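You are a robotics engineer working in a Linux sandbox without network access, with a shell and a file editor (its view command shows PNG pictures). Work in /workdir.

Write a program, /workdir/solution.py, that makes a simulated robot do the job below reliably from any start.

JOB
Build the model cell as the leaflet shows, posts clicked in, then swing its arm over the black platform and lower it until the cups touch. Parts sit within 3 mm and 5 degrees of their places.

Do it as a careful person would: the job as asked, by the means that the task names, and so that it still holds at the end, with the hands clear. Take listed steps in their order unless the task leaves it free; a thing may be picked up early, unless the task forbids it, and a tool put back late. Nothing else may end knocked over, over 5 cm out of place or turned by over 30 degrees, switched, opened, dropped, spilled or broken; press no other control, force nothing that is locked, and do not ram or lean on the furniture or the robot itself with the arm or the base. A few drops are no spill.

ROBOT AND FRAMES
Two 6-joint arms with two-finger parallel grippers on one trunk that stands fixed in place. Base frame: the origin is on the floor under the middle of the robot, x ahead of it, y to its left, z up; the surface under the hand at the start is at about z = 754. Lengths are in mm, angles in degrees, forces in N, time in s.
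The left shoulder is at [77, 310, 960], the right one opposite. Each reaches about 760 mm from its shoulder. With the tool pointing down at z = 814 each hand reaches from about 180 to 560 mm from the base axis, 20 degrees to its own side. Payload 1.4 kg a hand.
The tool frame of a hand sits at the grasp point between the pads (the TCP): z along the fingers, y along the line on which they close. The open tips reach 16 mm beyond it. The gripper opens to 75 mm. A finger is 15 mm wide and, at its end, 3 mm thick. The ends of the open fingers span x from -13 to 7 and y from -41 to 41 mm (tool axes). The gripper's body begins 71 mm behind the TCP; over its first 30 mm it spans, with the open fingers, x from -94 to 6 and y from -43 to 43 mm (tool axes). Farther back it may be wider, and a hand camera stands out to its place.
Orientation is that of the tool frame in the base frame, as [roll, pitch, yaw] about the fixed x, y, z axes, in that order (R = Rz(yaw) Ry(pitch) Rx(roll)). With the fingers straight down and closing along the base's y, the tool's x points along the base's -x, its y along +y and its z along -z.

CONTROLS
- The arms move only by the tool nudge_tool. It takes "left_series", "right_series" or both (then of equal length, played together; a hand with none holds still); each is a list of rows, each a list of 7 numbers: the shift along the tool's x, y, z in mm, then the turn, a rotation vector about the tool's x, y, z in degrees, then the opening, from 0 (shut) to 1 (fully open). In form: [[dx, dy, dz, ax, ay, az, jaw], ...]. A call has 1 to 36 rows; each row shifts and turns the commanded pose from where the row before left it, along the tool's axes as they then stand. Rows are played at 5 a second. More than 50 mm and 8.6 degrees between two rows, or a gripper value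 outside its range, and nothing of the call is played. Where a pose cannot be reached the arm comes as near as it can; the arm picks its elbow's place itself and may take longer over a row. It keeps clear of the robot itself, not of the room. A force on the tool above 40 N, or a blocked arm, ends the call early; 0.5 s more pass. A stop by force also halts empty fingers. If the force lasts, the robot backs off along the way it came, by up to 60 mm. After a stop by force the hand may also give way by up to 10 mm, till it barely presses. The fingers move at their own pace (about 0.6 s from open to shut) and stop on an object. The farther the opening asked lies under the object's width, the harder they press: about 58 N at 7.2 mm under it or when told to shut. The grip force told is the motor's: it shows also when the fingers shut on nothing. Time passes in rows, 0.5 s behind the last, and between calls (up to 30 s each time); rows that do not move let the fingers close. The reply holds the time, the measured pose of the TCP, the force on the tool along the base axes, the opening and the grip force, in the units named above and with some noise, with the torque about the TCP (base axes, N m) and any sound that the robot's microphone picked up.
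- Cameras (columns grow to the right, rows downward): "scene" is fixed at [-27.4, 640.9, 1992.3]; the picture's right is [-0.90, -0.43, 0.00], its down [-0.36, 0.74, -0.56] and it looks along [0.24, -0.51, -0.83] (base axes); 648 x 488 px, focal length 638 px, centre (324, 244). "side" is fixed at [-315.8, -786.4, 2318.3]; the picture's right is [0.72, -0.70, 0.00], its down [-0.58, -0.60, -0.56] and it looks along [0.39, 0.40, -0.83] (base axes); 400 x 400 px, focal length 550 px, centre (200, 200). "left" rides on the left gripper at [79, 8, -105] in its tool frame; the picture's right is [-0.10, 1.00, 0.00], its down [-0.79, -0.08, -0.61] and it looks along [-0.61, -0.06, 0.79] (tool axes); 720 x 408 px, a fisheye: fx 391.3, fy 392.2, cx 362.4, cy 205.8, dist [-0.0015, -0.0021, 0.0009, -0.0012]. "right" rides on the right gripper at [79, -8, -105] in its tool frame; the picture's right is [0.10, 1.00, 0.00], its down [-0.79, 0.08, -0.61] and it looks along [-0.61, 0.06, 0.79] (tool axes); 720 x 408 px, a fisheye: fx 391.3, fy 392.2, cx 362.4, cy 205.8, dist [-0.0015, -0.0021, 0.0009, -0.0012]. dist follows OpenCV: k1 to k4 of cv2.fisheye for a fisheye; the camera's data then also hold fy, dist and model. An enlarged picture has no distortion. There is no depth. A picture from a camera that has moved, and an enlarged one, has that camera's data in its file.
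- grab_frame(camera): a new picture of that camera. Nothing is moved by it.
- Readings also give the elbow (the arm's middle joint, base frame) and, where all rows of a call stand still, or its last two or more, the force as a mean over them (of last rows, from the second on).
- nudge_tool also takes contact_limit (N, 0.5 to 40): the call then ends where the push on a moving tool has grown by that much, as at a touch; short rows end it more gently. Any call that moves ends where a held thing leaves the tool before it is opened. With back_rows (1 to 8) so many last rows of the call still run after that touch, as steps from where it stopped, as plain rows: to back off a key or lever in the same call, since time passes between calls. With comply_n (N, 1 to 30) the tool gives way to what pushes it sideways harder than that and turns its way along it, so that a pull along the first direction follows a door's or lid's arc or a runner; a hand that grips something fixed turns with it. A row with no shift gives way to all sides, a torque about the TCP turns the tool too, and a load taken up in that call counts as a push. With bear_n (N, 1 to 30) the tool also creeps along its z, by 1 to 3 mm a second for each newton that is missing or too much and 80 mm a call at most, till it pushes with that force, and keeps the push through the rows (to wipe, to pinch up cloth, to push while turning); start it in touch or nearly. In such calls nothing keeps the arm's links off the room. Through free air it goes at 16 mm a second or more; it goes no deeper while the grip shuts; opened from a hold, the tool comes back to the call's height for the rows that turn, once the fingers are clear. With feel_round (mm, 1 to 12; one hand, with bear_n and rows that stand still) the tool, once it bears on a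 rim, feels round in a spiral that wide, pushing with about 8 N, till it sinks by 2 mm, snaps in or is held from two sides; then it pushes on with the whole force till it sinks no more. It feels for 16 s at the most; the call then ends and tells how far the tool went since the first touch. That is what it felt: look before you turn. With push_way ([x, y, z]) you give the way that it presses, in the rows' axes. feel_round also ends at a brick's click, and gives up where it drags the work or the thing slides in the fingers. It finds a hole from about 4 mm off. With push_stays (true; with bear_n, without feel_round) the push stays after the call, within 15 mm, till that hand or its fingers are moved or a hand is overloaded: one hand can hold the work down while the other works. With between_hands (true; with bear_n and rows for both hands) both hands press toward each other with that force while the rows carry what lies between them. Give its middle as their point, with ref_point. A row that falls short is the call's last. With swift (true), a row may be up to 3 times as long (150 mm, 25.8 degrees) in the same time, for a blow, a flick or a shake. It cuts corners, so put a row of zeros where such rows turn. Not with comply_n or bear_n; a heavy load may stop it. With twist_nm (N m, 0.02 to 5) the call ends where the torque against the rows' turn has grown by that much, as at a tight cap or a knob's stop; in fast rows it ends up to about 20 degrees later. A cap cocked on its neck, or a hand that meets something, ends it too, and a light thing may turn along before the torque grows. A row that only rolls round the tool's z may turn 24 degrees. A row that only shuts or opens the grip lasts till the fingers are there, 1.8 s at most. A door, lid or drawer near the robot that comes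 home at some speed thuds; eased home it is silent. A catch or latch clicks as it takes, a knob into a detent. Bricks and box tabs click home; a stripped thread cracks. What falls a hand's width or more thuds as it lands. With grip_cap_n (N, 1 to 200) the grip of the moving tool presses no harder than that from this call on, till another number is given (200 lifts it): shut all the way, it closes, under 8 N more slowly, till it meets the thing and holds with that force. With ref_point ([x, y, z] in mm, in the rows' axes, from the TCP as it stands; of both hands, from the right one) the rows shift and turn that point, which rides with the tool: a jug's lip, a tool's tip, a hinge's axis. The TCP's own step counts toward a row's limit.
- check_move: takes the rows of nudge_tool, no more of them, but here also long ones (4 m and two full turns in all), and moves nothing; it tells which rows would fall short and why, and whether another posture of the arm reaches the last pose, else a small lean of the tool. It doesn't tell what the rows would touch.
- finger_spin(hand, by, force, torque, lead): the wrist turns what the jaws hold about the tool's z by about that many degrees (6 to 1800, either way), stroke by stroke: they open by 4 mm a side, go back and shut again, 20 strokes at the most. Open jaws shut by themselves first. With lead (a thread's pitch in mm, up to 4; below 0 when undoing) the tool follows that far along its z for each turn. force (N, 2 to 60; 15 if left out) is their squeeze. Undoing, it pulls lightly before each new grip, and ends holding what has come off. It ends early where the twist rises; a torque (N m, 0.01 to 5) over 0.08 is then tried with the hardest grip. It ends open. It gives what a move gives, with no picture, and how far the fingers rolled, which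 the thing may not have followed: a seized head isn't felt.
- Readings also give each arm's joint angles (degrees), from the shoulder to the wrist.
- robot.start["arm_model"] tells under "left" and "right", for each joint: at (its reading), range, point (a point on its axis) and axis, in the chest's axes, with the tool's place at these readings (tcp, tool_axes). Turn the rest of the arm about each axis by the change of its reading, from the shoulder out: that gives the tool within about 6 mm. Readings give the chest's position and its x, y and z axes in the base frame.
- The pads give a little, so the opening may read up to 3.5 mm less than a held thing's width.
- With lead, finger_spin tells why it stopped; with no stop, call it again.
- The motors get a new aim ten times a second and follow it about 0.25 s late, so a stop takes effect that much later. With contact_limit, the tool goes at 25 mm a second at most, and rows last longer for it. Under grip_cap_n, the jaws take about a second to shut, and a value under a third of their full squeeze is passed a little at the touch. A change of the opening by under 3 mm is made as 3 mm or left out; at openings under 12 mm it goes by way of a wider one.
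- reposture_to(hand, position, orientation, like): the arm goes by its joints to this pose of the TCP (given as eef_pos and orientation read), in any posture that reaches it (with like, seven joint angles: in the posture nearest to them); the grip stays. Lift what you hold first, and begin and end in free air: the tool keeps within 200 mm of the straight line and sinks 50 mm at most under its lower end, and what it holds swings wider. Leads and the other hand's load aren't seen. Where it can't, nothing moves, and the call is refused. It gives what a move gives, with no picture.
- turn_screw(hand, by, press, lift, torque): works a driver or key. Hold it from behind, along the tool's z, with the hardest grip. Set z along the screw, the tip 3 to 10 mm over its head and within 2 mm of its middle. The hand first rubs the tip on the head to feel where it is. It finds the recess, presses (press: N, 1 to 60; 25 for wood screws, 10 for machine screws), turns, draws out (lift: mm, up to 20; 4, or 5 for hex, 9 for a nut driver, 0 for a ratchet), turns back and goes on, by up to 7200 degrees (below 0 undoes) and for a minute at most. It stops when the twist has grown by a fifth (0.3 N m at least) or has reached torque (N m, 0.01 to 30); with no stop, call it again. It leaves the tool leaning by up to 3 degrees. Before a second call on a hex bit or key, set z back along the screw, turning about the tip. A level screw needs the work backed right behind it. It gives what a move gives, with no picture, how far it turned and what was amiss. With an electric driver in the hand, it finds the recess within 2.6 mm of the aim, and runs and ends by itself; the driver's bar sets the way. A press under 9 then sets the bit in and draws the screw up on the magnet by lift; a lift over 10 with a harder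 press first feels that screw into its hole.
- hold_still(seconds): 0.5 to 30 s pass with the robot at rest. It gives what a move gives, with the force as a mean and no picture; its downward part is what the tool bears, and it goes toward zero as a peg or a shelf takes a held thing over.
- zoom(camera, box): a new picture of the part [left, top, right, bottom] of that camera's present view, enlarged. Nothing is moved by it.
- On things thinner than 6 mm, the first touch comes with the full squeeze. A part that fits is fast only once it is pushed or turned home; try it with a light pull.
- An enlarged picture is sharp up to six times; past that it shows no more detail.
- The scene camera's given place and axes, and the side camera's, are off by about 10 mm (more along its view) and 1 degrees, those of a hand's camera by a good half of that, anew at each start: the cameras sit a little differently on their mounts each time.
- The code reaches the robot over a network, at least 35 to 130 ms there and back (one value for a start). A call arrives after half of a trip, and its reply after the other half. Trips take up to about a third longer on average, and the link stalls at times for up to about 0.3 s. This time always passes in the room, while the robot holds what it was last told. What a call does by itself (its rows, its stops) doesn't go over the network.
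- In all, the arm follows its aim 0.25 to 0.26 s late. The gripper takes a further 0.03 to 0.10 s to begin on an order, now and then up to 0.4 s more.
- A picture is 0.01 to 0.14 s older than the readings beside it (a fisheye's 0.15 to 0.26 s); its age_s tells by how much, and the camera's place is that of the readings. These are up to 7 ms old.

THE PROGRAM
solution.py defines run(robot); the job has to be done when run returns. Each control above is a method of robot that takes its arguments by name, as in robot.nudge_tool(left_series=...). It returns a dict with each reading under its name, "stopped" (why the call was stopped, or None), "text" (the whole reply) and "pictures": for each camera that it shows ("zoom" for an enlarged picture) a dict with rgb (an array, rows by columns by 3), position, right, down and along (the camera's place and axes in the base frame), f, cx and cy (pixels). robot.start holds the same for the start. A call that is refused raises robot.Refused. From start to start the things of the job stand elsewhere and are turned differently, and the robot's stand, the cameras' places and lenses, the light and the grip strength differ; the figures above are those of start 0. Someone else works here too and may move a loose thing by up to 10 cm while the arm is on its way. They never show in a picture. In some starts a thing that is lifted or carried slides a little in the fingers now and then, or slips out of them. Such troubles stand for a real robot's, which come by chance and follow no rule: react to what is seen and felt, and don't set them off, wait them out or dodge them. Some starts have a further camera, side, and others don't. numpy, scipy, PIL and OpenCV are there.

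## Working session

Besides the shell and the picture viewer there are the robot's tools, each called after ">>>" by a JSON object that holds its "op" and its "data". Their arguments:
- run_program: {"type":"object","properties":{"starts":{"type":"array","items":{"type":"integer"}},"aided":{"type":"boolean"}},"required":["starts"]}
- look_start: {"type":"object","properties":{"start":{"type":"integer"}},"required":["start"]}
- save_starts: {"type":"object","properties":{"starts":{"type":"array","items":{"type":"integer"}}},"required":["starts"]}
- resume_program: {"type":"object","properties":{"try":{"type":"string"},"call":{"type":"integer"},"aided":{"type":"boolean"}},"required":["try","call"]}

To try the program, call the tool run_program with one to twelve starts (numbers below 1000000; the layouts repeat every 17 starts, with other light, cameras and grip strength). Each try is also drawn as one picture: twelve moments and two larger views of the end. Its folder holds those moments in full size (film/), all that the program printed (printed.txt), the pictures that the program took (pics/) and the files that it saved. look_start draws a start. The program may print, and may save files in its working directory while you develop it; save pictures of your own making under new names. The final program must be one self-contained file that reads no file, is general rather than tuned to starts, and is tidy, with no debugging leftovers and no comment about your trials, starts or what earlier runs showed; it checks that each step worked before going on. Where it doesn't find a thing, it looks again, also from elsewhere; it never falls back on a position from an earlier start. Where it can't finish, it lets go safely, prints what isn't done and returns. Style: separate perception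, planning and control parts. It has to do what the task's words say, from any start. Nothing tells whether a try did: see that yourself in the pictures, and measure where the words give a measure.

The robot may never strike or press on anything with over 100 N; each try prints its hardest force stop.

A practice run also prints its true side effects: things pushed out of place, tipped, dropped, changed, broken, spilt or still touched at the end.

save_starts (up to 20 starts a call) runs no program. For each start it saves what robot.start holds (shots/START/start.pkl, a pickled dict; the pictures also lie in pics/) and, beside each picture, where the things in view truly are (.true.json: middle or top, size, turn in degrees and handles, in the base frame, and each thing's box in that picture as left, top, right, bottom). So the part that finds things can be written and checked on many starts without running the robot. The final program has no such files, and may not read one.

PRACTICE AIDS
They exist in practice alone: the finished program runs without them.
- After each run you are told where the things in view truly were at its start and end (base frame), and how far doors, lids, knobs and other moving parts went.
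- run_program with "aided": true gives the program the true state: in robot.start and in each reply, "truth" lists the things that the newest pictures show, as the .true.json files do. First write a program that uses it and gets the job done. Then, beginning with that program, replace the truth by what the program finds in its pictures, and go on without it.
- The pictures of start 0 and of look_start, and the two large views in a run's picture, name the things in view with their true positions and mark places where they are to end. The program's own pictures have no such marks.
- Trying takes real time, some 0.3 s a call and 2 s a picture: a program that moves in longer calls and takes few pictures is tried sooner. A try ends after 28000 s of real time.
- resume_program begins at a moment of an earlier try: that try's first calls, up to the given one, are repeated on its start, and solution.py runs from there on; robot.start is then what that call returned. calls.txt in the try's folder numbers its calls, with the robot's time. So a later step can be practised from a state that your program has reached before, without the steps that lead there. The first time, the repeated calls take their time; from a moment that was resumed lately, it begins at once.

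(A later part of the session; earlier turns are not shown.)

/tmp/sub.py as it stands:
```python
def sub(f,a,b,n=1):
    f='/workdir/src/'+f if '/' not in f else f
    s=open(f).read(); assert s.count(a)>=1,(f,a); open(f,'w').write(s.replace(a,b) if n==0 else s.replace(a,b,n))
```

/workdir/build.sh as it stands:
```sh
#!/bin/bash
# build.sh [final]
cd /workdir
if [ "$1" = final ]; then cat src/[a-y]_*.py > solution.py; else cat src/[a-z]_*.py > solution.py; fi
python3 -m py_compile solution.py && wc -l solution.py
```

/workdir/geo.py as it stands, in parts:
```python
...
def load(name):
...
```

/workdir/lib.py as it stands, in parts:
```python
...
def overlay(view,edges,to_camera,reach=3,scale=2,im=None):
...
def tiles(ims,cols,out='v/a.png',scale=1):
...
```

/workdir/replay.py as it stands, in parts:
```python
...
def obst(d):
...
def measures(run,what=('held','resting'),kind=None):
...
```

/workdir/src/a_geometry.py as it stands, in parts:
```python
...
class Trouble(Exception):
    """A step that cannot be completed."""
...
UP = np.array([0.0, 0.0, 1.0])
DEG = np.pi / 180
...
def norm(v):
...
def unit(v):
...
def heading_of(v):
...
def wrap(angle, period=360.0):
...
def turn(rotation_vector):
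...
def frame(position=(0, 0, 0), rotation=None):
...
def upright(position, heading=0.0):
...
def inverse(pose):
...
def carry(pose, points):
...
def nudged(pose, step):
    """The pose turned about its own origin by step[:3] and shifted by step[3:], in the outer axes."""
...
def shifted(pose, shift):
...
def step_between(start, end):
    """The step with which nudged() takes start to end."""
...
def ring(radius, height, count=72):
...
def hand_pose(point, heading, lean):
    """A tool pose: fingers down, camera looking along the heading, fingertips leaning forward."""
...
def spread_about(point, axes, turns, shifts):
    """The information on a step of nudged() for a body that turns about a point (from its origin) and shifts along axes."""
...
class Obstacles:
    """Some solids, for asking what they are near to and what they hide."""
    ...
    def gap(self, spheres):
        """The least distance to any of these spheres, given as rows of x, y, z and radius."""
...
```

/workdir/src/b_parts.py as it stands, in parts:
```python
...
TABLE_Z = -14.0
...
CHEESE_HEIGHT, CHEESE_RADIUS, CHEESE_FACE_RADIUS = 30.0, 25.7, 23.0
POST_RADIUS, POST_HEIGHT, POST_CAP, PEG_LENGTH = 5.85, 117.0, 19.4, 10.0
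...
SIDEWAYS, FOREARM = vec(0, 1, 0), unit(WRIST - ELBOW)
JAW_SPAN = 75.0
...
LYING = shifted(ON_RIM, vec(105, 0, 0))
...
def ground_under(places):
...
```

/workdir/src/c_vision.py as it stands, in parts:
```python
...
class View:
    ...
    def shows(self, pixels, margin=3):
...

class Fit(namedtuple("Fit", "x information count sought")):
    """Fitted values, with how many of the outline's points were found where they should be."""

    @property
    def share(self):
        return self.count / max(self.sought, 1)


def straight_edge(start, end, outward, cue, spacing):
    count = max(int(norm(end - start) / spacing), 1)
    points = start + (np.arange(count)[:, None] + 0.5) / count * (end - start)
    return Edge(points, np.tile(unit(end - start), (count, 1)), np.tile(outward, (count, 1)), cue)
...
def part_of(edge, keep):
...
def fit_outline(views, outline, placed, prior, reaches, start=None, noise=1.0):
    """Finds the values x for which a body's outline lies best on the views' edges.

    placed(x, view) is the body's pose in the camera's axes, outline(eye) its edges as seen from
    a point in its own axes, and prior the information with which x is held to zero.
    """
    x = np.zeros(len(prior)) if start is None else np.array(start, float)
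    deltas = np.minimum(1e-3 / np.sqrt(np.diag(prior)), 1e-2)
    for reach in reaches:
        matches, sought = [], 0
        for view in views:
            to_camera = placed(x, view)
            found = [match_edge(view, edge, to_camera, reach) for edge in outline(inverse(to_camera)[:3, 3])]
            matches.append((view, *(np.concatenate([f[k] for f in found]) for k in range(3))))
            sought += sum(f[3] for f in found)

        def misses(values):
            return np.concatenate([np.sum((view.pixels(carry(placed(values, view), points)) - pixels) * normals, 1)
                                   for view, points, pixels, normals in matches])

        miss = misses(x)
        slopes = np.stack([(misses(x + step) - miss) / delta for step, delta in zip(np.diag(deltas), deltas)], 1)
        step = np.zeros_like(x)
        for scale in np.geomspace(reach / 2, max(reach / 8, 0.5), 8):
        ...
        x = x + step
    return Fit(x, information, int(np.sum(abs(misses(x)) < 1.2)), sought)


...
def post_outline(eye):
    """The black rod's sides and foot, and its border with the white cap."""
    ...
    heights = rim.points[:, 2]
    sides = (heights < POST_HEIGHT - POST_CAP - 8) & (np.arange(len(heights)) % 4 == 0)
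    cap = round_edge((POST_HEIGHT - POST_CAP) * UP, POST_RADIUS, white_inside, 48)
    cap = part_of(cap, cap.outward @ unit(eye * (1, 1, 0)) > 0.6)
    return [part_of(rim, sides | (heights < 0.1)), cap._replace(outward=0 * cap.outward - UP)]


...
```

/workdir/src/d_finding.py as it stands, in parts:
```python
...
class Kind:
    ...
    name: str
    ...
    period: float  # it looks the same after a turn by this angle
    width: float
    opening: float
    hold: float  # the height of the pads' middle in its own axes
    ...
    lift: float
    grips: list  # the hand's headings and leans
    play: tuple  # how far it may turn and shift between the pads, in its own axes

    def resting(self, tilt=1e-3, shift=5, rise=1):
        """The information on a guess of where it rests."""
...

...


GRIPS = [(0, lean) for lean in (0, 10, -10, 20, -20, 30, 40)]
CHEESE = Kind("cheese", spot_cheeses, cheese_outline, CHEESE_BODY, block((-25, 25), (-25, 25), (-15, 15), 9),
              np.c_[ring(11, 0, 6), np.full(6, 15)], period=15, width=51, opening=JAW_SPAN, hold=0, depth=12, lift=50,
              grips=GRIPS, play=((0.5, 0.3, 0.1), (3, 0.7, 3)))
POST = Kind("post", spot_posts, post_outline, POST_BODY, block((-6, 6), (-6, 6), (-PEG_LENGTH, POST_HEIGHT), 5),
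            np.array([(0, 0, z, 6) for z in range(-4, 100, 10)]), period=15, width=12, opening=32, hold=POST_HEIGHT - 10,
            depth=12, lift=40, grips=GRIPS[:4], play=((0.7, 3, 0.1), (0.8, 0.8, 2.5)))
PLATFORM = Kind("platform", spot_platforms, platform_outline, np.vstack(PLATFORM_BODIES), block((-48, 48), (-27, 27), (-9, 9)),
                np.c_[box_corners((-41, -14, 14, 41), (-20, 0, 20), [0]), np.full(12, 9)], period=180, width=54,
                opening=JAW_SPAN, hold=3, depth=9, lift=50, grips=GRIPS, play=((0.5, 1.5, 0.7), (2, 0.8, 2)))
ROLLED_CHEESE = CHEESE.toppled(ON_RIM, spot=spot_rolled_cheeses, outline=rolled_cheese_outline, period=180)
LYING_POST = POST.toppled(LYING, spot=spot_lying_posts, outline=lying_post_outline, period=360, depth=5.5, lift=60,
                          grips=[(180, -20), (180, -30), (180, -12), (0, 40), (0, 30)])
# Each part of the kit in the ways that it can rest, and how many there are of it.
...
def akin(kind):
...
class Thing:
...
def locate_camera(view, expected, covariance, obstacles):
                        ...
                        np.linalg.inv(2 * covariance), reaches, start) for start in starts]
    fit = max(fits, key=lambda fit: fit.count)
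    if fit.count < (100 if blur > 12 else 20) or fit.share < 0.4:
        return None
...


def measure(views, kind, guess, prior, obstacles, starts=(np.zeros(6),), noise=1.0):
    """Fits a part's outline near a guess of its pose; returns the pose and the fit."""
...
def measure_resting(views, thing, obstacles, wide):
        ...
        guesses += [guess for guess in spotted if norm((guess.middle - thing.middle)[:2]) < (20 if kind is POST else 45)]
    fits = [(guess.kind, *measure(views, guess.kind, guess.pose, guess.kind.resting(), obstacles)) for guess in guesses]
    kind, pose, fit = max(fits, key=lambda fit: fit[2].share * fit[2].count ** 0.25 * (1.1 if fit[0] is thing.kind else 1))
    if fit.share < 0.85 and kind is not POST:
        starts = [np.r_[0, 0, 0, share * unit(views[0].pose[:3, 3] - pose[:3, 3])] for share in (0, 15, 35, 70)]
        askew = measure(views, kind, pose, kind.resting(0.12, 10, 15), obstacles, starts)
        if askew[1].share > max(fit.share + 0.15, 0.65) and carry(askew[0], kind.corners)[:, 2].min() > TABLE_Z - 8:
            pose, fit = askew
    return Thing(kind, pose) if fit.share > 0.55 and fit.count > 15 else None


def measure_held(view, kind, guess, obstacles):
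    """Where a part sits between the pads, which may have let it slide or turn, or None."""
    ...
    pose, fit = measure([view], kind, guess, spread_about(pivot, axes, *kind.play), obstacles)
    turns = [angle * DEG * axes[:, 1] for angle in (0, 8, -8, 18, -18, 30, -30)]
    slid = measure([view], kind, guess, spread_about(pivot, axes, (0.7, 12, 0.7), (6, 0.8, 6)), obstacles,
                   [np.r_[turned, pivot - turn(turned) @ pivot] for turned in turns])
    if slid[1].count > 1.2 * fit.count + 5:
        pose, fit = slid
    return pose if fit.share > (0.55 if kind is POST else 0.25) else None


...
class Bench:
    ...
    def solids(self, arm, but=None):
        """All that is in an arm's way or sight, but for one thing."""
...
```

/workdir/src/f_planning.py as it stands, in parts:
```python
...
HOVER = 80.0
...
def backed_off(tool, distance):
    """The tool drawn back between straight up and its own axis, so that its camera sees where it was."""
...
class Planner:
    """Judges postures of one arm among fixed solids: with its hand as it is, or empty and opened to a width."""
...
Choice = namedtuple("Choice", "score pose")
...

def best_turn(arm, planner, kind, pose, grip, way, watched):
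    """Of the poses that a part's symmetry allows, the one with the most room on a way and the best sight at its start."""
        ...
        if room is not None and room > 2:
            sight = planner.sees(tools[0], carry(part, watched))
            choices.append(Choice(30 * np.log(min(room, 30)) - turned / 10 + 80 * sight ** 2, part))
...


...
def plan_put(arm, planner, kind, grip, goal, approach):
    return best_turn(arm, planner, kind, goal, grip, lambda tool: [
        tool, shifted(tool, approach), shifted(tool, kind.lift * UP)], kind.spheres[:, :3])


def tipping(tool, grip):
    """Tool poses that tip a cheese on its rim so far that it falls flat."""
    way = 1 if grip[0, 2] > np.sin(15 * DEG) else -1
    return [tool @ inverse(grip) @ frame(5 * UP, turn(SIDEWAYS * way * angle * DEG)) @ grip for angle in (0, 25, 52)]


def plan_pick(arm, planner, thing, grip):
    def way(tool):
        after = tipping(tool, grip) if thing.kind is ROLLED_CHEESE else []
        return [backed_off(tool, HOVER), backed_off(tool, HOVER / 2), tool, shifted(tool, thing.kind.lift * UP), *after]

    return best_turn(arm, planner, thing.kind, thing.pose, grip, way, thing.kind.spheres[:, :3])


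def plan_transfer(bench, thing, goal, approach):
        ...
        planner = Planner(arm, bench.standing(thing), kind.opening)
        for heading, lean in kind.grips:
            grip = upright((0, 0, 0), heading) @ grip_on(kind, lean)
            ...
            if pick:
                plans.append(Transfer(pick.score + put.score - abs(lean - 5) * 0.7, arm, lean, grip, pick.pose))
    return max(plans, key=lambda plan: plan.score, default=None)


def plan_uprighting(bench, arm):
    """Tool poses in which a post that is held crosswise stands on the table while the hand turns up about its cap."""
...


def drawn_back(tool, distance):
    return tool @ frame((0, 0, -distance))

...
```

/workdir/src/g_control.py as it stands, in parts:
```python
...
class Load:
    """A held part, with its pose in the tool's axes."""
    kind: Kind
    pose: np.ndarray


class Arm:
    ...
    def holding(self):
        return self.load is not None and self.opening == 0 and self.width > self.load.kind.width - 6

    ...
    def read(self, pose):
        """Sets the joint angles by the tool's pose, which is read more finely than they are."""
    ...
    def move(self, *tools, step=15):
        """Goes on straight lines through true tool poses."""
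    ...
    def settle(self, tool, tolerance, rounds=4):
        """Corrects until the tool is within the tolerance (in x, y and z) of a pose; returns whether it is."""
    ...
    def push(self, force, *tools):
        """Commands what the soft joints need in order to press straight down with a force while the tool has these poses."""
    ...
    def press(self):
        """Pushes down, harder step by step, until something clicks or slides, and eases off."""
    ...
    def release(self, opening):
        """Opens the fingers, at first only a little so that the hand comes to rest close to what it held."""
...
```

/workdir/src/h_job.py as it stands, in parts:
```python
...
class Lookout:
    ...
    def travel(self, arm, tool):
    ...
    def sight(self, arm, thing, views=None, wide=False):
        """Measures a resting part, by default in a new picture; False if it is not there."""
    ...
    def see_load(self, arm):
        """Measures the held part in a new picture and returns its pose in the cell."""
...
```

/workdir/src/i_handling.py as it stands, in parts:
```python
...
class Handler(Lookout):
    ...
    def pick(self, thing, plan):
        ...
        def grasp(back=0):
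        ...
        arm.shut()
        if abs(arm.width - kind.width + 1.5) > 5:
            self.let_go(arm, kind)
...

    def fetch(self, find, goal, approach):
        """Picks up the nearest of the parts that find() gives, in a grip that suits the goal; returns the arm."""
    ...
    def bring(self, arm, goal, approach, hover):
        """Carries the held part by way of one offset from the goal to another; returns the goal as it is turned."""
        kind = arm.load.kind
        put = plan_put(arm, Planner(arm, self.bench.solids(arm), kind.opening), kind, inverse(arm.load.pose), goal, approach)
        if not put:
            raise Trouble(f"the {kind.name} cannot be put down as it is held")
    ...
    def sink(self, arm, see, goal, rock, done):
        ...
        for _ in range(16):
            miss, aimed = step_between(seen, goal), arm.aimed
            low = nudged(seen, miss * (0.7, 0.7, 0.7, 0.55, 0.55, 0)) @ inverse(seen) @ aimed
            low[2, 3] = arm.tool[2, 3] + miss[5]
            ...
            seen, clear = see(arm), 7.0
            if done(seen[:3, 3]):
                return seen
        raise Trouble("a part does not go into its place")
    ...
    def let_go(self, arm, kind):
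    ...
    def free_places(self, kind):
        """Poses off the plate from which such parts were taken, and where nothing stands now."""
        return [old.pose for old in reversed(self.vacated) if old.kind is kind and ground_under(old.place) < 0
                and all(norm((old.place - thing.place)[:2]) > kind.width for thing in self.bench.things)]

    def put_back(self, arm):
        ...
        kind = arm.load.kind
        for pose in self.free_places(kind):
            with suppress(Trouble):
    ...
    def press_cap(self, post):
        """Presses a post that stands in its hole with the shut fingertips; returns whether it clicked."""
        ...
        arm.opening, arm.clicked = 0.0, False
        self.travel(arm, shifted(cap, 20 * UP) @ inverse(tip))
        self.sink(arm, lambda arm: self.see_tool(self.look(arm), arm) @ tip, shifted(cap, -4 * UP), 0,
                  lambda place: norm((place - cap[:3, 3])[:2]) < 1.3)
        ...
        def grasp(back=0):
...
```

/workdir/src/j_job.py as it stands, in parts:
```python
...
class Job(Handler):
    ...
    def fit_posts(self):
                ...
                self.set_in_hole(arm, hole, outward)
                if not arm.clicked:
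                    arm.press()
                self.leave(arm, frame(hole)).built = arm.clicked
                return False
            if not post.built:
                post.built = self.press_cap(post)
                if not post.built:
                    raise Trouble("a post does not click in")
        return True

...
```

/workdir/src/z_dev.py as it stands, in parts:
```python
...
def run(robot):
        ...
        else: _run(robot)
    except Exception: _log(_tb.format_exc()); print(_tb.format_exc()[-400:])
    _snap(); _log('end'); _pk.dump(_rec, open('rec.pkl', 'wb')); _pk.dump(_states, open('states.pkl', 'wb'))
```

View /workdir/v/a.png

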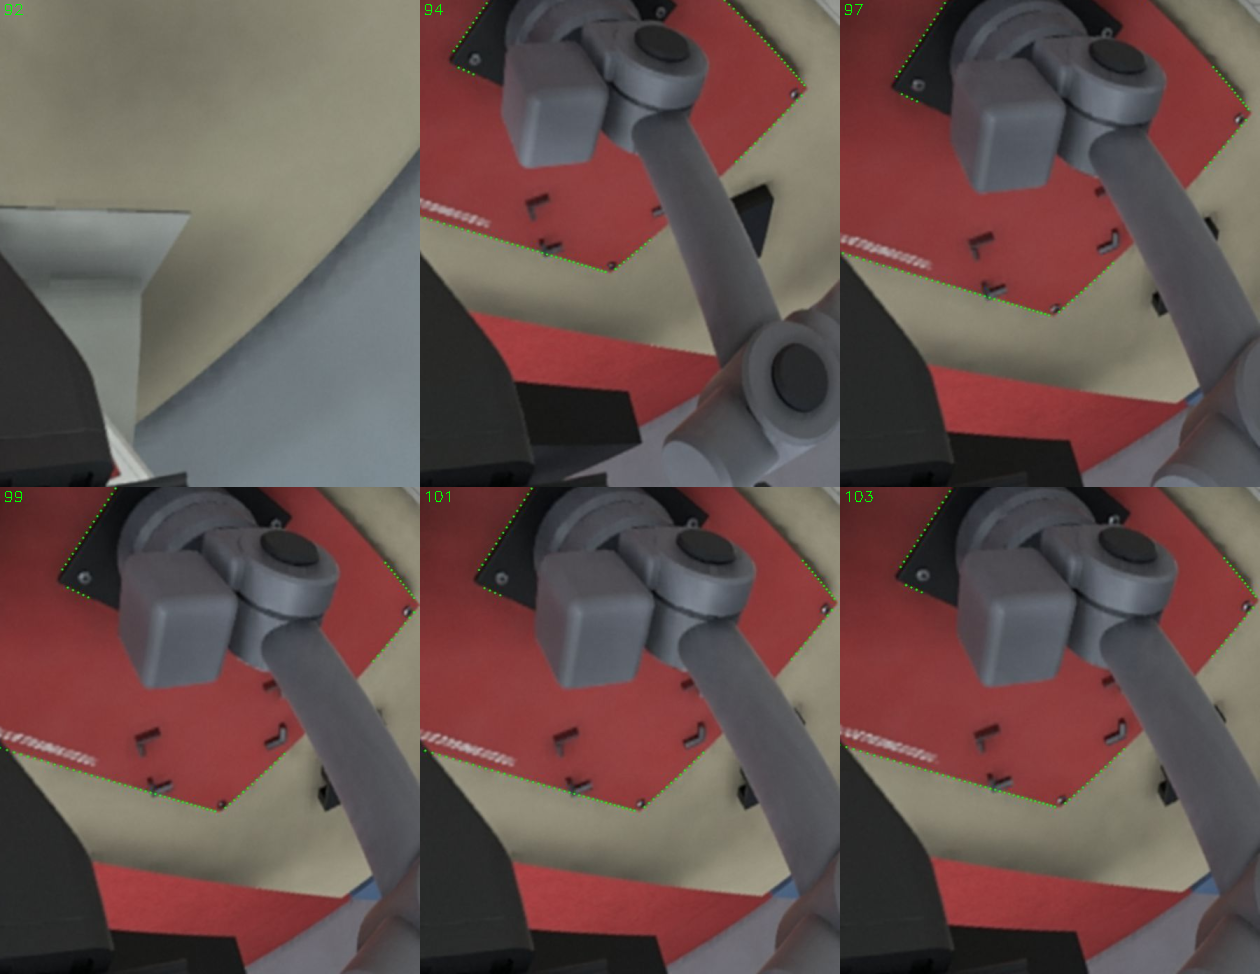

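```bash
cd /workdir; python3 crop.py 026_start1 260 0 440 220 1.1 3 92 94 97 99 101 103
```

```text
(no output)
```

View /workdir/v/a.png

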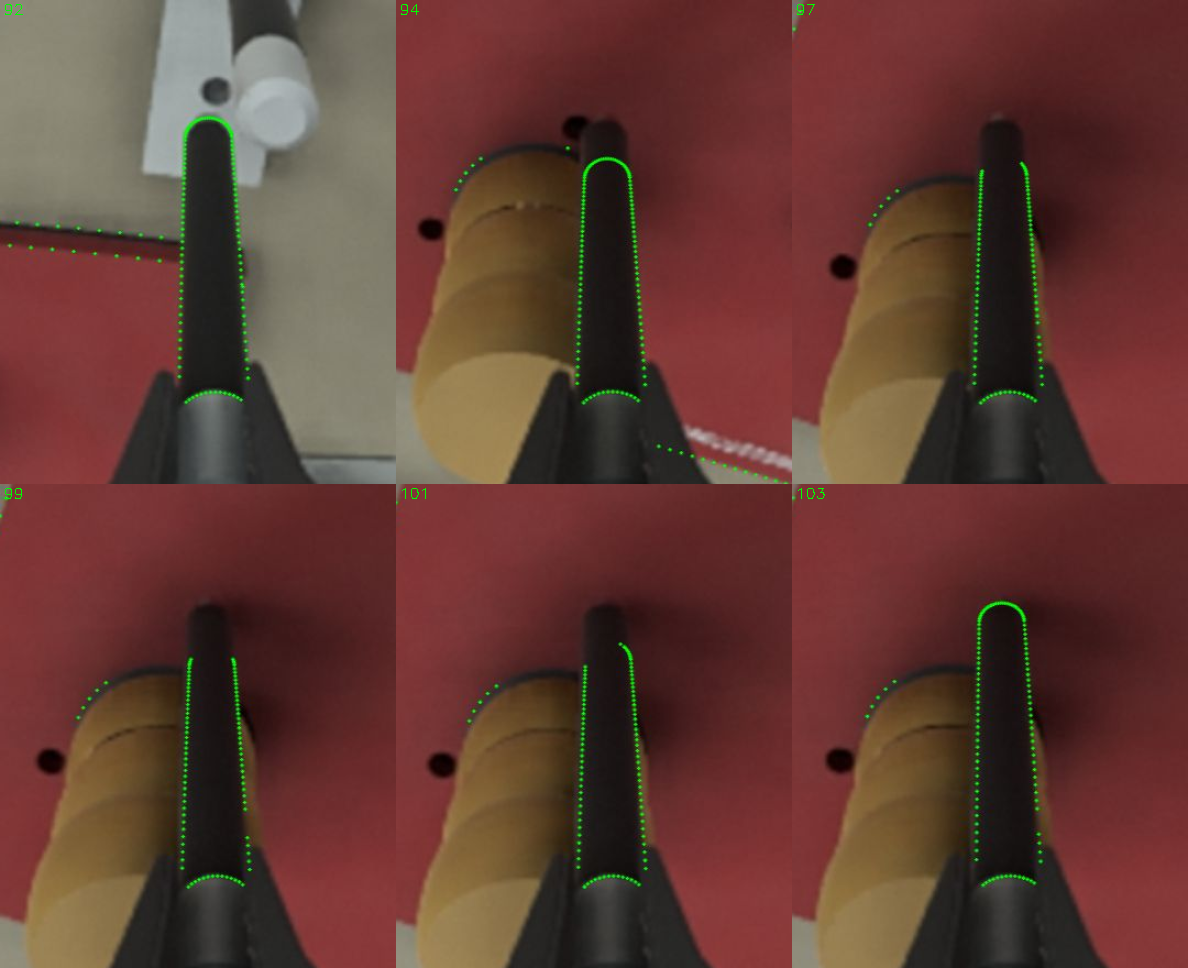

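```bash
cd /workdir; cat replay.py reg.py mkset.py lib.py | head -150; ls runs | tr '\n' ' '
```

```text
from lib import *
import os,re
def recs(run): return pickle.load(open(f'runs/{run}/rec.pkl','rb'))
def pics(run):
    calls=[int(l.split()[0]) for l in open(f'runs/{run}/calls.txt') if 'grab_frame' in l]
    fs=[f for f in sorted(glob.glob(f'runs/{run}/pics/*.png'),key=lambda f:int(os.path.basename(f).split('_')[0])) if not os.path.basename(f).startswith('000')]
    calls=calls[len(calls)-len(fs):]
    return dict(zip(calls,fs))
def obst(d):
    o=Obstacles.__new__(Obstacles); vars(o).update(d); return o
def views_of_rec(m,P):
    vs=[]
    for c,pose,h in zip(m['calls'],m['poses'],m['hidden']):
        v=View(load(P[c])); v.pose=pose; v.hidden=np.unpackbits(h)[:v.hidden.size].reshape(v.hidden.shape); vs.append(v)
    return vs
def measures(run,what=('held','resting'),kind=None):
    P=pics(run)
    for m in recs(run):
        if m['what'] in what and kind in (None,m['kind']): yield m,views_of_rec(m,P)
src=open('/workdir/src/z_dev.py').read(); exec(src[src.index('def _alive'):src.index("_wrap(Job, '__init__'")])
class FakeRobot:
    def __init__(s,run): s.P=pics(run); s.queue=[]
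    def grab_frame(s,camera): return {'pictures':{camera:load(s.P[s.queue.pop(0)])}}
def job_at(run,call): return _alive(pickle.loads(pickle.load(open(f'runs/{run}/states.pkl','rb'))[call]),FakeRobot(run))
def show(bench): return [(x.kind.name, *x.place.round().tolist(), round(heading_of(x.pose[:,0]))) for x in bench.things]
from replay import *
import lib,sys
G=lib.__dict__
S=pickle.load(open('set.pkl','rb'))
def view_of(m):
    if 'v' not in m:
        v=View(load(m['file'])); v.pose=m['poses'][0]; v.hidden=np.unpackbits(m['hidden'][0])[:v.hidden.size].reshape(v.hidden.shape); v.table; m['v']=v
    return m['v']
def evaluate(what,kind,step=1,show=0):
    rows=[]
    for m in [m for m in S if m['what']==what and m['kind']==kind.name][::step]:
        v=view_of(m); g=m['guess']; ob=obst(m['obstacles'])
        if what=='held': p,f=measure([v],kind,g,spread_about(kind.hold*g[:3,2],g[:3,:3],*kind.play),ob)
        else: p,f=measure([v],kind,g,kind.resting(),ob)
        e=p[:3,3]-m['true']; fw=unit((g[:3,3]-v.pose[:3,3])*(1,1,0)); lean=np.degrees(np.arccos(-unit(g[:3,3]-v.pose[:3,3])[2]))
        rows.append((e@fw,e@np.cross(UP,fw),e[2],f.share,f.count,lean,m['call'],int(m['run'][-1])))
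    R=np.array(rows)
    for lo,hi in ((0,40),(40,52),(52,90)):
        r=R[(R[:,5]>=lo)&(R[:,5]<hi)]
        if len(r): print(what,lo,len(r),'mean',r[:,:4].mean(0),'sd',r[:,:3].std(0),'max',abs(r[:,:3]).max(0),'minshare %.2f'%r[:,3].min())
    if show: print(R[np.argsort(-np.hypot(R[:,0],R[:,1]))[:show]])
    return R
if __name__=='__main__':
    evaluate('held',CHEESE); evaluate('resting',CHEESE)
# collects single-view measurements with their truth into set.pkl
from t43 import *
out=[]
for run,last in (('025_start0',580),('025_start1',570),('025_start3',640),('025_start4',210)):
    P=pics(run); T=truths(run)
    for m in recs(run):
        if m['what'] in('held','resting') and m['call']<last and len(m['calls'])==1 and len(T.get((m['call'],m['what']),[]))==1:
            t=T[m['call'],m['what']][0]
            if norm(t-m['guess'][:3,3])<8: out.append(dict(m,run=run,file=P[m['call']],true=t))
pickle.dump(out,open('set.pkl','wb'))
from collections import Counter; print(Counter((m['what'],m['kind']) for m in out))
import glob,pickle,json
exec(''.join(open(f).read() for f in sorted(glob.glob('/workdir/src/[a-y]_*.py'))))
from geo import load
from PIL import Image
np.set_printoptions(precision=2,suppress=True,linewidth=200)
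def overlay(view,edges,to_camera,reach=3,scale=2,im=None):
    if im is None:
        im=cv2.resize(np.clip(view.rgb*(1-.3*(view.hidden[...,None]>0)),0,255).astype(np.uint8),None,fx=scale,fy=scale,interpolation=cv2.INTER_CUBIC)
    for e in edges:
        l=carry(to_camera,e.points); px=view.pixels(l)
        for p in px[view.shows(px)&(l[:,2]>0)]: cv2.circle(im,tuple(np.round((p*scale-.5)*8).astype(int).tolist()),8,(0,255,0),-1,cv2.LINE_AA,3)
        P,q,n,_=match_edge(view,e,to_camera,reach)
        d=np.linalg.norm(view.pixels(carry(to_camera,P))-q,axis=1)
        for p,dd in zip(q,d): cv2.circle(im,tuple(np.round((p*scale-.5)*8).astype(int).tolist()),8,(0,255,255) if dd<.6 else (255,0,255),-1,cv2.LINE_AA,3)
    return im
def tiles(ims,cols,out='v/a.png',scale=1):
    h=max(i.shape[0] for i in ims);w=max(i.shape[1] for i in ims);W=np.zeros((h*((len(ims)+cols-1)//cols),w*cols,3),np.uint8)
    for k,i in enumerate(ims): W[k//cols*h:k//cols*h+i.shape[0],k%cols*w:k%cols*w+i.shape[1]]=i
    Image.fromarray(cv2.resize(W,None,fx=scale,fy=scale,interpolation=cv2.INTER_AREA)).save(out)
002_start0 003_start8 003_start9 004_start1 005_start7 005_start8 006_start1 006_start14 006_start14b 006_start1b 006_start9 006_start9b 007_start10 008_start1 009_start1 009_start9 010_start1 011_start1 012_start1 013_start1 014_start1 015_start1 016_start0 016_start1 017_start2 018_start2 019_start2 020_start2 021_start2 022_start2 023_start2 024_start2 025_start0 025_start1 025_start3 025_start4 026_start0 026_start1 
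```

```bash
cd /workdir; cat t43.py; cat > t50.py <<'E'
from replay import *
for m,vs in measures('026_start1',('held',),'post'):
    v=vs[0]; 
    if m['call'] not in (94,99): continue
    g=m['guess'] if m['call']==94 else None
    print(m['call'],v.table)
    for row in range(50,100,3):
        print(row,*[str(v.rgb[row,c].round().astype(int).tolist()).replace(' ','') for c in (338,342,355,368,372)])
    break
E
python3 t50.py; for r in runs/0{1,2}*; do n=$(grep -c 'held post' $r/out.txt 2>/dev/null); [ "$n" != 0 ] && echo $r $n $(ls $r | tr '\n' ' ' | grep -o 'rec.pkl'); done
```

```text
from replay import *
import sys
def truths(run):
    T={}
    for l in open(f'runs/{run}/out.txt'):
        m=re.search(r' c(\d+) +(held|resting) (\w+).*TRUE \[(.*?)\]',l)
        if m: T.setdefault((int(m[1]),m[2]),[]).append(np.array(m[4].split(),float))
    return T
if __name__=='__main__':
  ims=[]
  for run,calls in (('025_start0',(88,137,192)),('025_start3',(37,61)),('025_start4',(60,))):
    P=pics(run)
    for m in recs(run):
        if m['what']=='held' and m['call'] in calls:
            v,=views_of_rec(m,P); g=m['result'] if m['result'] is not None else m['guess']
            ims.append(overlay(v,cheese_outline(carry(inverse(g),v.pose[:3,3])),inverse(v.pose)@g,scale=2)[220:560,510:930])
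  tiles(ims,3)
94 [138.62 135.68 118.17]
50 [81,35,35] [81,36,36] [79,35,36] [84,35,37] [86,36,37]
53 [50,19,20] [29,10,11] [63,30,30] [84,36,37] [86,37,38]
56 [15,2,2] [6,1,1] [30,16,16] [84,36,37] [85,37,38]
59 [18,3,2] [17,4,4] [28,18,18] [84,36,38] [84,36,38]
62 [37,13,13] [25,9,9] [27,19,18] [82,37,37] [83,36,36]
65 [56,26,26] [48,23,23] [28,19,19] [80,35,36] [81,35,36]
68 [30,18,18] [42,22,22] [27,19,18] [79,34,35] [81,35,36]
71 [37,24,19] [26,18,16] [27,18,18] [76,33,34] [78,33,34]
74 [58,35,18] [51,32,21] [27,18,17] [73,32,32] [77,33,33]
77 [60,35,16] [61,37,23] [26,18,17] [70,31,31] [76,31,31]
80 [62,38,18] [61,39,24] [26,19,18] [67,28,28] [73,30,30]
83 [63,39,19] [61,40,24] [26,18,18] [66,28,28] [73,31,30]
86 [64,41,20] [60,39,24] [26,18,18] [66,29,30] [73,30,30]
89 [65,42,20] [62,42,26] [26,18,18] [67,31,31] [75,30,30]
92 [66,45,22] [61,42,27] [25,18,18] [69,34,33] [78,32,33]
95 [64,43,22] [65,47,33] [26,20,19] [70,34,35] [82,34,35]
98 [68,46,28] [61,44,33] [25,18,18] [70,36,36] [86,37,37]
runs/023_start2 2 rec.pkl
runs/024_start2 4 rec.pkl
runs/025_start0 41 rec.pkl
runs/025_start4 23 rec.pkl
runs/026_start1 6 rec.pkl
```

```bash
cd /workdir; cat > t50.py <<'E'
from replay import *
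ims=[]
for m,vs in measures('026_start1',('held',),'post'):
    v=vs[0]; g=m['guess']; kind=POST; ob=obst(m['obstacles'])
    if m['call']==94:
        p,f=measure([v],kind,g,spread_about(kind.hold*g[:3,2],g[:3,:3],*kind.play),ob); print(f.count,f.sought,step_between(g,p)/[DEG,DEG,DEG,1,1,1])
        for q in (g,p,m['result']):
            im=overlay(v,post_outline(carry(inverse(q),v.pose[:3,3])),inverse(v.pose)@q,scale=5)[200:1000,1600:2000]
            ims.append((255*(im/255.)**.6).astype(np.uint8))
tiles(ims,3)
E
python3 t50.py
```

```text
79 104 [ 0.03  0.15 -0.   -0.36 -0.13 -0.19]
```

View /workdir/v/a.png

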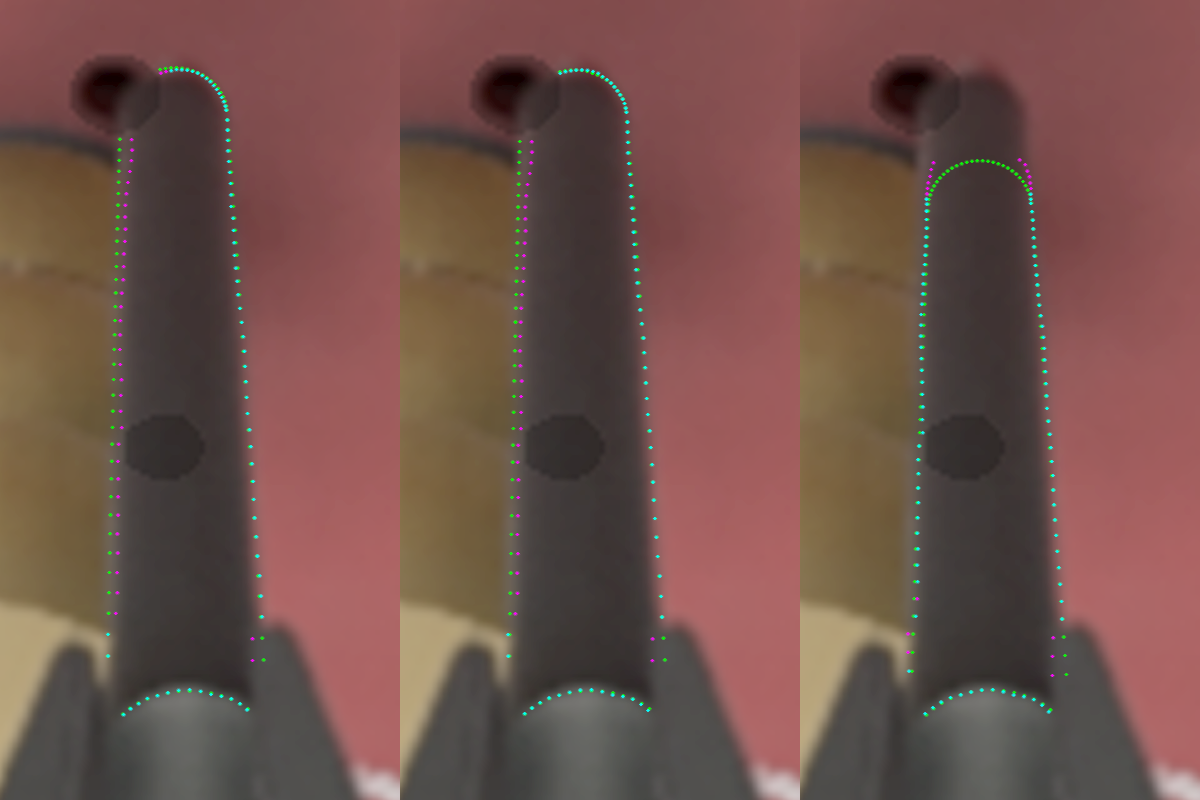

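```bash
cd /workdir; rm -rf /tmp/src_backup_4; cp -r src /tmp/src_backup_4; cat > /tmp/ed.py <<'E'
import sys; sys.path.insert(0,'/workdir')
from sub import sub
# --- fits: weakest edge
sub('c_vision.py','''class Fit(namedtuple("Fit", "x information count sought")):
    """Fitted values, with how many of the outline's points were found where they should be."""
''','''class Fit(namedtuple("Fit", "x information count sought weakest")):
    """Fitted values, with how many of the outline's points were found in place, and how well its worst edge shows."""
''')
sub('c_vision.py','''        matches, sought = [], 0
''','''        matches, tally = [], []
''')
sub('c_vision.py','''            sought += sum(f[3] for f in found)
''','''            tally += [(len(f[0]), f[3]) for f in found]
''')
sub('c_vision.py','''    return Fit(x, information, int(np.sum(abs(misses(x)) < 1.2)), sought)
''','''    shown, sought = np.array(tally).T
    return Fit(x, information, int(np.sum(abs(misses(x)) < 1.2)), sought.sum(), np.min((shown + 2) / (sought + 2)))
''')
sub('c_vision.py','''    sides = (heights < POST_HEIGHT - POST_CAP - 8) & (np.arange(len(heights)) % 4 == 0)
''','''    foot = (heights < 0.1) & (abs(rim.outward @ unit(np.cross(eye, UP))) < 0.85)
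    sides = (heights < POST_HEIGHT - POST_CAP - 8) & (np.arange(len(heights)) % 4 == 0) & ~foot
''')
sub('c_vision.py','''    return [part_of(rim, sides | (heights < 0.1)), cap''','''    return [part_of(rim, sides), part_of(rim, foot), cap''')
sub('d_finding.py','''    turns = [angle * DEG * axes[:, 1] for angle in (0, 8, -8, 18, -18, 30, -30)]
    slid = measure([view], kind, guess, spread_about(pivot, axes, (0.7, 12, 0.7), (6, 0.8, 6)), obstacles,
                   [np.r_[turned, pivot - turn(turned) @ pivot] for turned in turns])
    if slid[1].count > 1.2 * fit.count + 5:
        pose, fit = slid
    return pose if fit.share > (0.55 if kind is POST else 0.25) else None
''','''    if fit.weakest < 0.6:
        turns = [angle * DEG * axes[:, 1] for angle in (0, 8, -8, 18, -18, 30, -30)]
        slid = measure([view], kind, guess, spread_about(pivot, axes, (0.7, 12, 0.7), (6, 0.8, 6)), obstacles,
                       [np.r_[turned, pivot - turn(turned) @ pivot] for turned in turns])
        if slid[1].merit > 1.3 * fit.merit + 5:
            pose, fit = slid
    return pose if fit.share > 0.25 and (kind is not POST or fit.weakest > 0.3) else None
''')
sub('c_vision.py','''        return self.count / max(self.sought, 1)
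''','''        return self.count / max(self.sought, 1)

    @property
    def merit(self):
        return self.count * (0.25 + 0.75 * self.weakest)
''')
sub('d_finding.py','''    fit = max(fits, key=lambda fit: fit.count)
    return nudged(guess, fit.x), fit''','''    fit = max(fits, key=lambda fit: fit.merit)
    return nudged(guess, fit.x), fit''')
sub('d_finding.py','''    fits = [(guess.kind, *measure(views, guess.kind, guess.pose, guess.kind.resting(), obstacles)) for guess in guesses]
    kind, pose, fit = max(fits, key=lambda fit: fit[2].share * fit[2].count ** 0.25 * (1.1 if fit[0] is thing.kind else 1))
    if fit.share < 0.85 and kind is not POST:
        starts = [np.r_[0, 0, 0, share * unit(views[0].pose[:3, 3] - pose[:3, 3])] for share in (0, 15, 35, 70)]
        askew = measure(views, kind, pose, kind.resting(0.12, 10, 15), obstacles, starts)
        if askew[1].share > max(fit.share + 0.15, 0.65) and carry(askew[0], kind.corners)[:, 2].min() > TABLE_Z - 8:
            pose, fit = askew
    return Thing(kind, pose) if fit.share > 0.55 and fit.count > 15 else None
''','''    fits = [(guess.kind, *measure(views, guess.kind, guess.pose, guess.kind.resting(), obstacles)) for guess in guesses]
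    fits.sort(key=lambda fit: -fit[2].share * fit[2].count ** 0.25 * (1.1 if fit[0] is thing.kind else 1))
    found, fit = Thing(*fits[0][:2]), fits[0][2]
    for kind, guess, _ in [other for other in fits if other[0] not in (POST, ROLLED_CHEESE) and fit.share < 0.85][:1]:
        starts = [np.r_[0, 0, 0, share * unit(views[0].pose[:3, 3] - guess[:3, 3])] for share in (0, 15, 35, 70)]
        pose, askew = measure(views, kind, guess, kind.resting(0.12, 10, 15), obstacles, starts)
        if askew.share > max(fit.share + 0.15, 0.65) and carry(pose, kind.corners)[:, 2].min() > TABLE_Z - 8:
            found, fit = Thing(kind, pose), askew
    return found if fit.share > 0.55 and fit.count > 15 else None
''')
# --- kinds: grips with costs, width from the grip
sub('d_finding.py','''    width: float
    opening: float''','''    opening: float''')
sub('d_finding.py','''    grips: list  # the hand's headings and leans''','''    grips: dict  # the hand's heading and lean, and how much speaks against them''')
sub('d_finding.py','''GRIPS = [(0, lean) for lean in (0, 10, -10, 20, -20, 30, 40)]
''','''def grips_at(headings, leans, cost=0):
    return {(heading, lean): cost + 0.7 * abs(lean - 5) for heading, lean in product(headings, leans)}


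GRIPS = grips_at([0], (0, 10, -10, 20, -20, 30, 40))
''')
sub('d_finding.py','width=51, ',''); sub('d_finding.py','width=12, ',''); sub('d_finding.py',' width=54,','')
sub('d_finding.py','grips=GRIPS[:4]','grips=grips_at([0], (0, 10, -10, 20))')
sub('d_finding.py','''outline=rolled_cheese_outline, period=180)''','''outline=rolled_cheese_outline, period=180, depth=8,
                               grips=grips_at([0], (0, 15, -15, 30)) | grips_at([90], (0, 15, -15, 30), 30))''')
sub('d_finding.py','''grips=[(180, -20), (180, -30), (180, -12), (0, 40), (0, 30)])''',
'''grips=grips_at((0, 180), (0, 15, -15, 30), 200) | grips_at([180], (-20, -30)) | grips_at([0], (30, 40), 50))''')
sub('f_planning.py','''def tipping(tool, grip):
    """Tool poses that tip a cheese on its rim so far that it falls flat."""
    way = 1 if grip[0, 2] > np.sin(15 * DEG) else -1
    return [tool @ inverse(grip) @ frame(5 * UP, turn(SIDEWAYS * way * angle * DEG)) @ grip for angle in (0, 25, 52)]


def plan_pick(arm, planner, thing, grip):
    def way(tool):
        after = tipping(tool, grip) if thing.kind is ROLLED_CHEESE else []
        return [backed_off(tool, HOVER), backed_off(tool, HOVER / 2), tool, shifted(tool, thing.kind.lift * UP), *after]

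    return best_turn(arm, planner, thing.kind, thing.pose, grip, way, thing.kind.spheres[:, :3])
''','''def plan_pick(arm, planner, thing, grip):
    return best_turn(arm, planner, thing.kind, thing.pose, grip, lambda tool: [
        backed_off(tool, HOVER), backed_off(tool, HOVER / 2), tool, shifted(tool, thing.kind.lift * UP)])
''')
sub('f_planning.py','''shifted(tool, kind.lift * UP)], kind.spheres[:, :3])''','''shifted(tool, kind.lift * UP)])''')
sub('f_planning.py','grip, way, watched):','grip, way):')
sub('f_planning.py','carry(part, watched))','carry(part, kind.spheres[:, :3]))')
sub('f_planning.py','''        for heading, lean in kind.grips:''','''        for (heading, lean), cost in kind.grips.items():''')
sub('f_planning.py','put.score - abs(lean - 5) * 0.7, arm','put.score - cost, arm')
s=open('/workdir/src/f_planning.py').read()
a=s.index('def plan_uprighting'); b=s.index('def drawn_back')
s=s[:a]+'''def open_spots(bench, arm):
    """Places on the bare table with room around them, those nearest to the hand first."""
    things = Obstacles(bench.solids(arm))
    spots = [carry(bench.chest, (x, y, 0)) * (1, 1, 0) + TABLE_Z * UP for x, y in product(range(280, 600, 50), range(-420, 421, 60))]
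    spots = [spot for spot in spots if 220 < norm((spot - arm.foot)[:2]) < 600
             and ground_under(spot + ring(45, 0, 8)).max() < 0 and things.gap(np.r_[spot + 20 * UP, 0][None]) > 55]
    return sorted(spots, key=lambda spot: norm(spot - arm.tool[:3, 3]))


def plan_uprighting(bench, arm):
    """Where a post that is held crosswise can stand on the table while the hand turns up about its cap, and how."""
    planner = Planner(arm, bench.solids(arm), arm.width)
    pose = arm.load.pose @ LYING
    leans = np.linspace(np.arctan2(-pose[0, 2], -pose[2, 2]) / DEG, 5, 9)
    for spot, aside in product(open_spots(bench, arm), (0, 35, -35)):
        post = upright(spot + PEG_LENGTH * UP, heading_of(spot - arm.foot) + aside)
        tools = [post @ hand_pose(POST.hold * UP, 0, lean) @ frame(-carry(pose, POST.hold * UP)) for lean in leans]
        if (planner.room([shifted(tools[0], 25 * UP), *tools[::2]]) or 0) > 15:
            return post, tools
    return None


def plan_laying(bench, arm):
    """A pose in the open for a toppled part that is held; a cheese is tipped so far that it falls flat."""
    planner, kind = Planner(arm, bench.solids(arm), arm.width + 16), arm.load.kind
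    choices = []
    for rank, spot in enumerate(open_spots(bench, arm)[:15]):
        for heading, tilt in product(range(0, 360, 30), (50, -50) if kind is ROLLED_CHEESE else [0]):
            part = upright(spot, heading) @ frame((0, 0, 0), turn(SIDEWAYS * tilt * DEG))
            part[2, 3] += TABLE_Z + 1.5 - carry(part, kind.corners)[:, 2].min()
            tool = part @ inverse(arm.load.pose)
            points = carry(part, kind.spheres[:, :3])
            turned = abs(wrap(heading_of(np.cross(tool[:3, 1], UP)) - heading_of(spot - arm.foot)))
            if turned < 100 and ground_under(points).max() < 0 and planner.things.gap(np.c_[points, kind.spheres[:, 3]]) > 35:
                room = planner.room([tool, drawn_back(tool, 50), shifted(tool, 40 * UP)]) or 0
                if room > 8:
                    choices.append(Choice(min(room, 25) - rank - turned / 5 - 40 * tool[2, 2], part))
    if not choices:
        raise Trouble(f"there is no room to lay the {kind.name} down")
    return max(choices, key=lambda choice: choice.score).pose


'''+s[b:]
open('/workdir/src/f_planning.py','w').write(s)
sub('g_control.py','''    """A held part, with its pose in the tool's axes."""
    kind: Kind
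    pose: np.ndarray
''','''    """A held part, with its pose in the tool's axes."""
    kind: Kind
    pose: np.ndarray
    width: float
''')
sub('g_control.py','self.load.kind.width - 6','self.load.width - 5')
s=open('/workdir/src/i_handling.py').read()
a=s.index('        if abs(arm.width - kind.width'); b=s.index('    def fetch')
s=s[:a]+'''        if abs(arm.width + 1.5 - np.ptp(carry(inverse(grip), kind.corners)[:, 1])) > 5:
            self.let_go(arm, kind)
            return False
        self.bench.things.remove(thing)
        self.vacated.append(thing)
        arm.load = Load(kind, shifted(inverse(grip), carry(inverse(arm.tool), grasp()[:3, 3]) * (1, 0, 1)), arm.width)
        arm.move(shifted(arm.tool, kind.lift * UP), step=10)
        if kind is ROLLED_CHEESE or kind is LYING_POST and not self.stand_up(arm):
            self.lay_aside(arm)
            return False
        self.see_load(arm)
        return True

    def stand_up(self, arm):
        """Turns a post that is held crosswise between the pads, with its peg pressed on the table; False if it cannot."""
        plan = plan_uprighting(self.bench, arm)
        if plan:
            post, tools = plan
            self.travel(arm, shifted(tools[0], 25 * UP))
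            arm.move(tools[0], step=5)
            arm.push(9, *tools)
            arm.push(0, arm.tool)
            arm.load = Load(POST, inverse(tools[-1]) @ post, arm.width)
            arm.move(shifted(arm.tool, POST.lift * UP), step=10)
        return bool(plan)

    def lay_aside(self, arm):
        """Puts a toppled part down in the open, where it can be gripped as it should be."""
        pose, kind = plan_laying(self.bench, arm), arm.load.kind
        tool = pose @ inverse(arm.load.pose)
        self.travel(arm, shifted(tool, 40 * UP))
        arm.move(shifted(tool, 8 * UP), shifted(tool, 3 * UP), tool)
        arm.settle(tool, 2, rounds=2)
        arm.release(min(arm.width + 16, JAW_SPAN))
        flat = Thing(CHEESE, frame((*pose[:2, 3], TABLE_Z + CHEESE_HEIGHT / 2)))
        self.bench.things.append(flat if kind is ROLLED_CHEESE else Thing(kind, pose))
        arm.move(drawn_back(tool, 50), step=8)

'''+s[b:]
open('/workdir/src/i_handling.py','w').write(s)
sub('i_handling.py','> kind.width for thing','> kind.opening for thing')
E
python3 /tmp/ed.py; grep -n "width" src/[d-j]*.py | grep -v "arm.width\|self.width" | head -20
```

```text
src/f_planning.py:40:    """Judges postures of one arm among fixed solids: with its hand as it is, or empty and opened to a width."""
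src/f_planning.py:42:    def __init__(self, arm, solids, width=None):
src/f_planning.py:46:        if arm.load and not width:
src/g_control.py:19:    width: float
```

```bash
cd /workdir; cat > /tmp/ed.py <<'E'
import sys; sys.path.insert(0,'/workdir')
from sub import sub
sub('i_handling.py','''            miss, aimed = step_between(seen, goal), arm.aimed
''','''            miss, aimed, held = step_between(seen, goal), arm.aimed, inverse(arm.tool) @ seen
''')
sub('i_handling.py','''            if done(seen[:3, 3]):
''','''            if done(seen[:3, 3]) and abs((arm.tool @ held - seen)[2, 3]) < 2.5:
''')
sub('i_handling.py','''        kind = arm.load.kind
        for pose in self.free_places(kind):''','''        kind = arm.load.kind
        arm.move(shifted(arm.tool, 25 * UP), step=8)
        for pose in self.free_places(akin(kind)[0]) if kind is akin(kind)[0] else ():''')
sub('i_handling.py','self.free_places(akin(kind)[0]) if kind is akin(kind)[0] else ()','self.free_places(kind)')
sub('i_handling.py','''        self.travel(arm, shifted(cap, 20 * UP) @ inverse(tip))
''','''        self.travel(arm, shifted(cap, 30 * UP) @ inverse(tip))
        seen = Thing(POST, post.pose)
        self.bench.things[self.bench.things.index(post)] = seen
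        if not self.sight(arm, seen) or norm(seen.place - post.place) > 6:
            self.bench.things.remove(seen)
            raise Trouble("a post does not stand in its hole")
        self.bench.things[self.bench.things.index(seen)] = post
        arm.move(shifted(cap, 15 * UP) @ inverse(tip))
''')
sub('i_handling.py','''        seen = Thing(POST, post.pose)
        self.bench.things[self.bench.things.index(post)] = seen
        if not self.sight(arm, seen) or norm(seen.place - post.place) > 6:
            self.bench.things.remove(seen)
            raise Trouble("a post does not stand in its hole")
        self.bench.things[self.bench.things.index(seen)] = post
''','''        if not self.sight(arm, post) or norm(post.place - plan.pose[:3, 3]) > 6:
            self.bench.things.remove(post)
            raise Trouble("a post does not stand in its hole")
        post.pose = plan.pose
''')
sub('j_job.py','''                if not arm.clicked:
                    arm.press()
                self.leave''','''                if not arm.clicked:
                    arm.press()
                if not arm.clicked and norm(self.see_load(arm)[:3, 3] - hole) > 7:
                    raise Trouble("a post has missed its hole")
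                self.leave''')
sub('j_job.py','''                post.built = self.press_cap(post)
                if not post.built:
                    raise Trouble("a post does not click in")
''','''                if not any(self.press_cap(post) for _ in range(3)):
                    print("A post was pressed hard, but was not heard to click.")
                post.built = True
''')
E
python3 /tmp/ed.py; cat > t51.py <<'E'
from replay import *
import sys
for run in sys.argv[1:]:
  for m,vs in measures(run,('held',)):
    kind={'post':POST,'cheese':CHEESE,'platform':PLATFORM}[m['kind']]
    if kind is CHEESE and m['call']%3: continue
    v=vs[0]; g=m['guess']; ob=obst(m['obstacles'])
    p,f=measure([v],kind,g,spread_about(kind.hold*g[:3,2],g[:3,:3],*kind.play),ob)
    r=measure_held(v,kind,g,ob)
    if f.weakest<.7 or r is None or norm(r[:3,3]-g[:3,3])>2.5: print(run[-8:],m['call'],m['kind'],'sh %.2f wk %.2f n %d'%(f.share,f.weakest,f.count),None if r is None else (r-g)[:3,3].round(1), 'same' if r is not None and np.allclose(r,p) else 'SLID')
E
python3 t51.py 026_start1 026_start0 025_start4 024_start2 | head -70
```

```text
6_start1 54 cheese sh 0.63 wk 0.60 n 88 [-0.1  0.1  0. ] same
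6_start1 75 cheese sh 0.59 wk 0.52 n 82 [ 0.3 -0.1 -0.1] same
6_start1 276 cheese sh 0.68 wk 0.65 n 95 [-0.5 -0.2 -0.1] same
6_start1 282 cheese sh 0.45 wk 0.42 n 62 [ 0.  -0.1 -0. ] same
6_start1 324 cheese sh 0.61 wk 0.59 n 85 [ 0.3 -0.  -0.1] same
6_start1 330 cheese sh 0.62 wk 0.58 n 86 [-0.1  0.   0. ] same
5_start4 60 cheese sh 0.58 wk 0.54 n 80 [ 0.5 -0.3 -0.4] same
5_start4 78 cheese sh 0.66 wk 0.67 n 92 [ 0.   0.2 -0.3] same
5_start4 103 post sh 1.00 wk 1.00 n 47 [-3.9 -0.1  0.1] same
5_start4 139 post sh 1.00 wk 1.00 n 101 [-0.1  3.4  0.2] same
5_start4 168 cheese sh 0.79 wk 0.92 n 110 [ 1.4 -2.4 -0.9] same
5_start4 201 cheese sh 0.60 wk 0.70 n 83 [ 0.8 -1.6 -0.7] same
5_start4 267 cheese sh 0.66 wk 0.67 n 92 [ 0.9 -0.3 -0.7] same
4_start2 53 post sh 0.38 wk 0.12 n 42 [-17.3  12.6  10.9] SLID
4_start2 55 post sh 0.45 wk 0.12 n 50 [-20.6 -19.5  16.7] SLID
4_start2 58 post sh 0.48 wk 0.12 n 43 [-17.5 -17.3  13.6] SLID
4_start2 60 post sh 0.51 wk 0.89 n 44 [-3.7 -3.6  1.2] same
```

```bash
cd /workdir; sed -i 's/^_MOST, _TROUBLES = .*/_MOST, _TROUBLES = 380, 3/' src/z_dev.py; sed -i "s/except Exception: _log(_tb.format_exc()); print(_tb.format_exc()\[-400:\])/except Exception as e: _log('CRASH', repr(e), '' if 'dev cap' in repr(e) else _tb.format_exc()[-900:]); print('CRASH', repr(e))/" src/z_dev.py; ./build.sh
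```

```text
2263 solution.py
```

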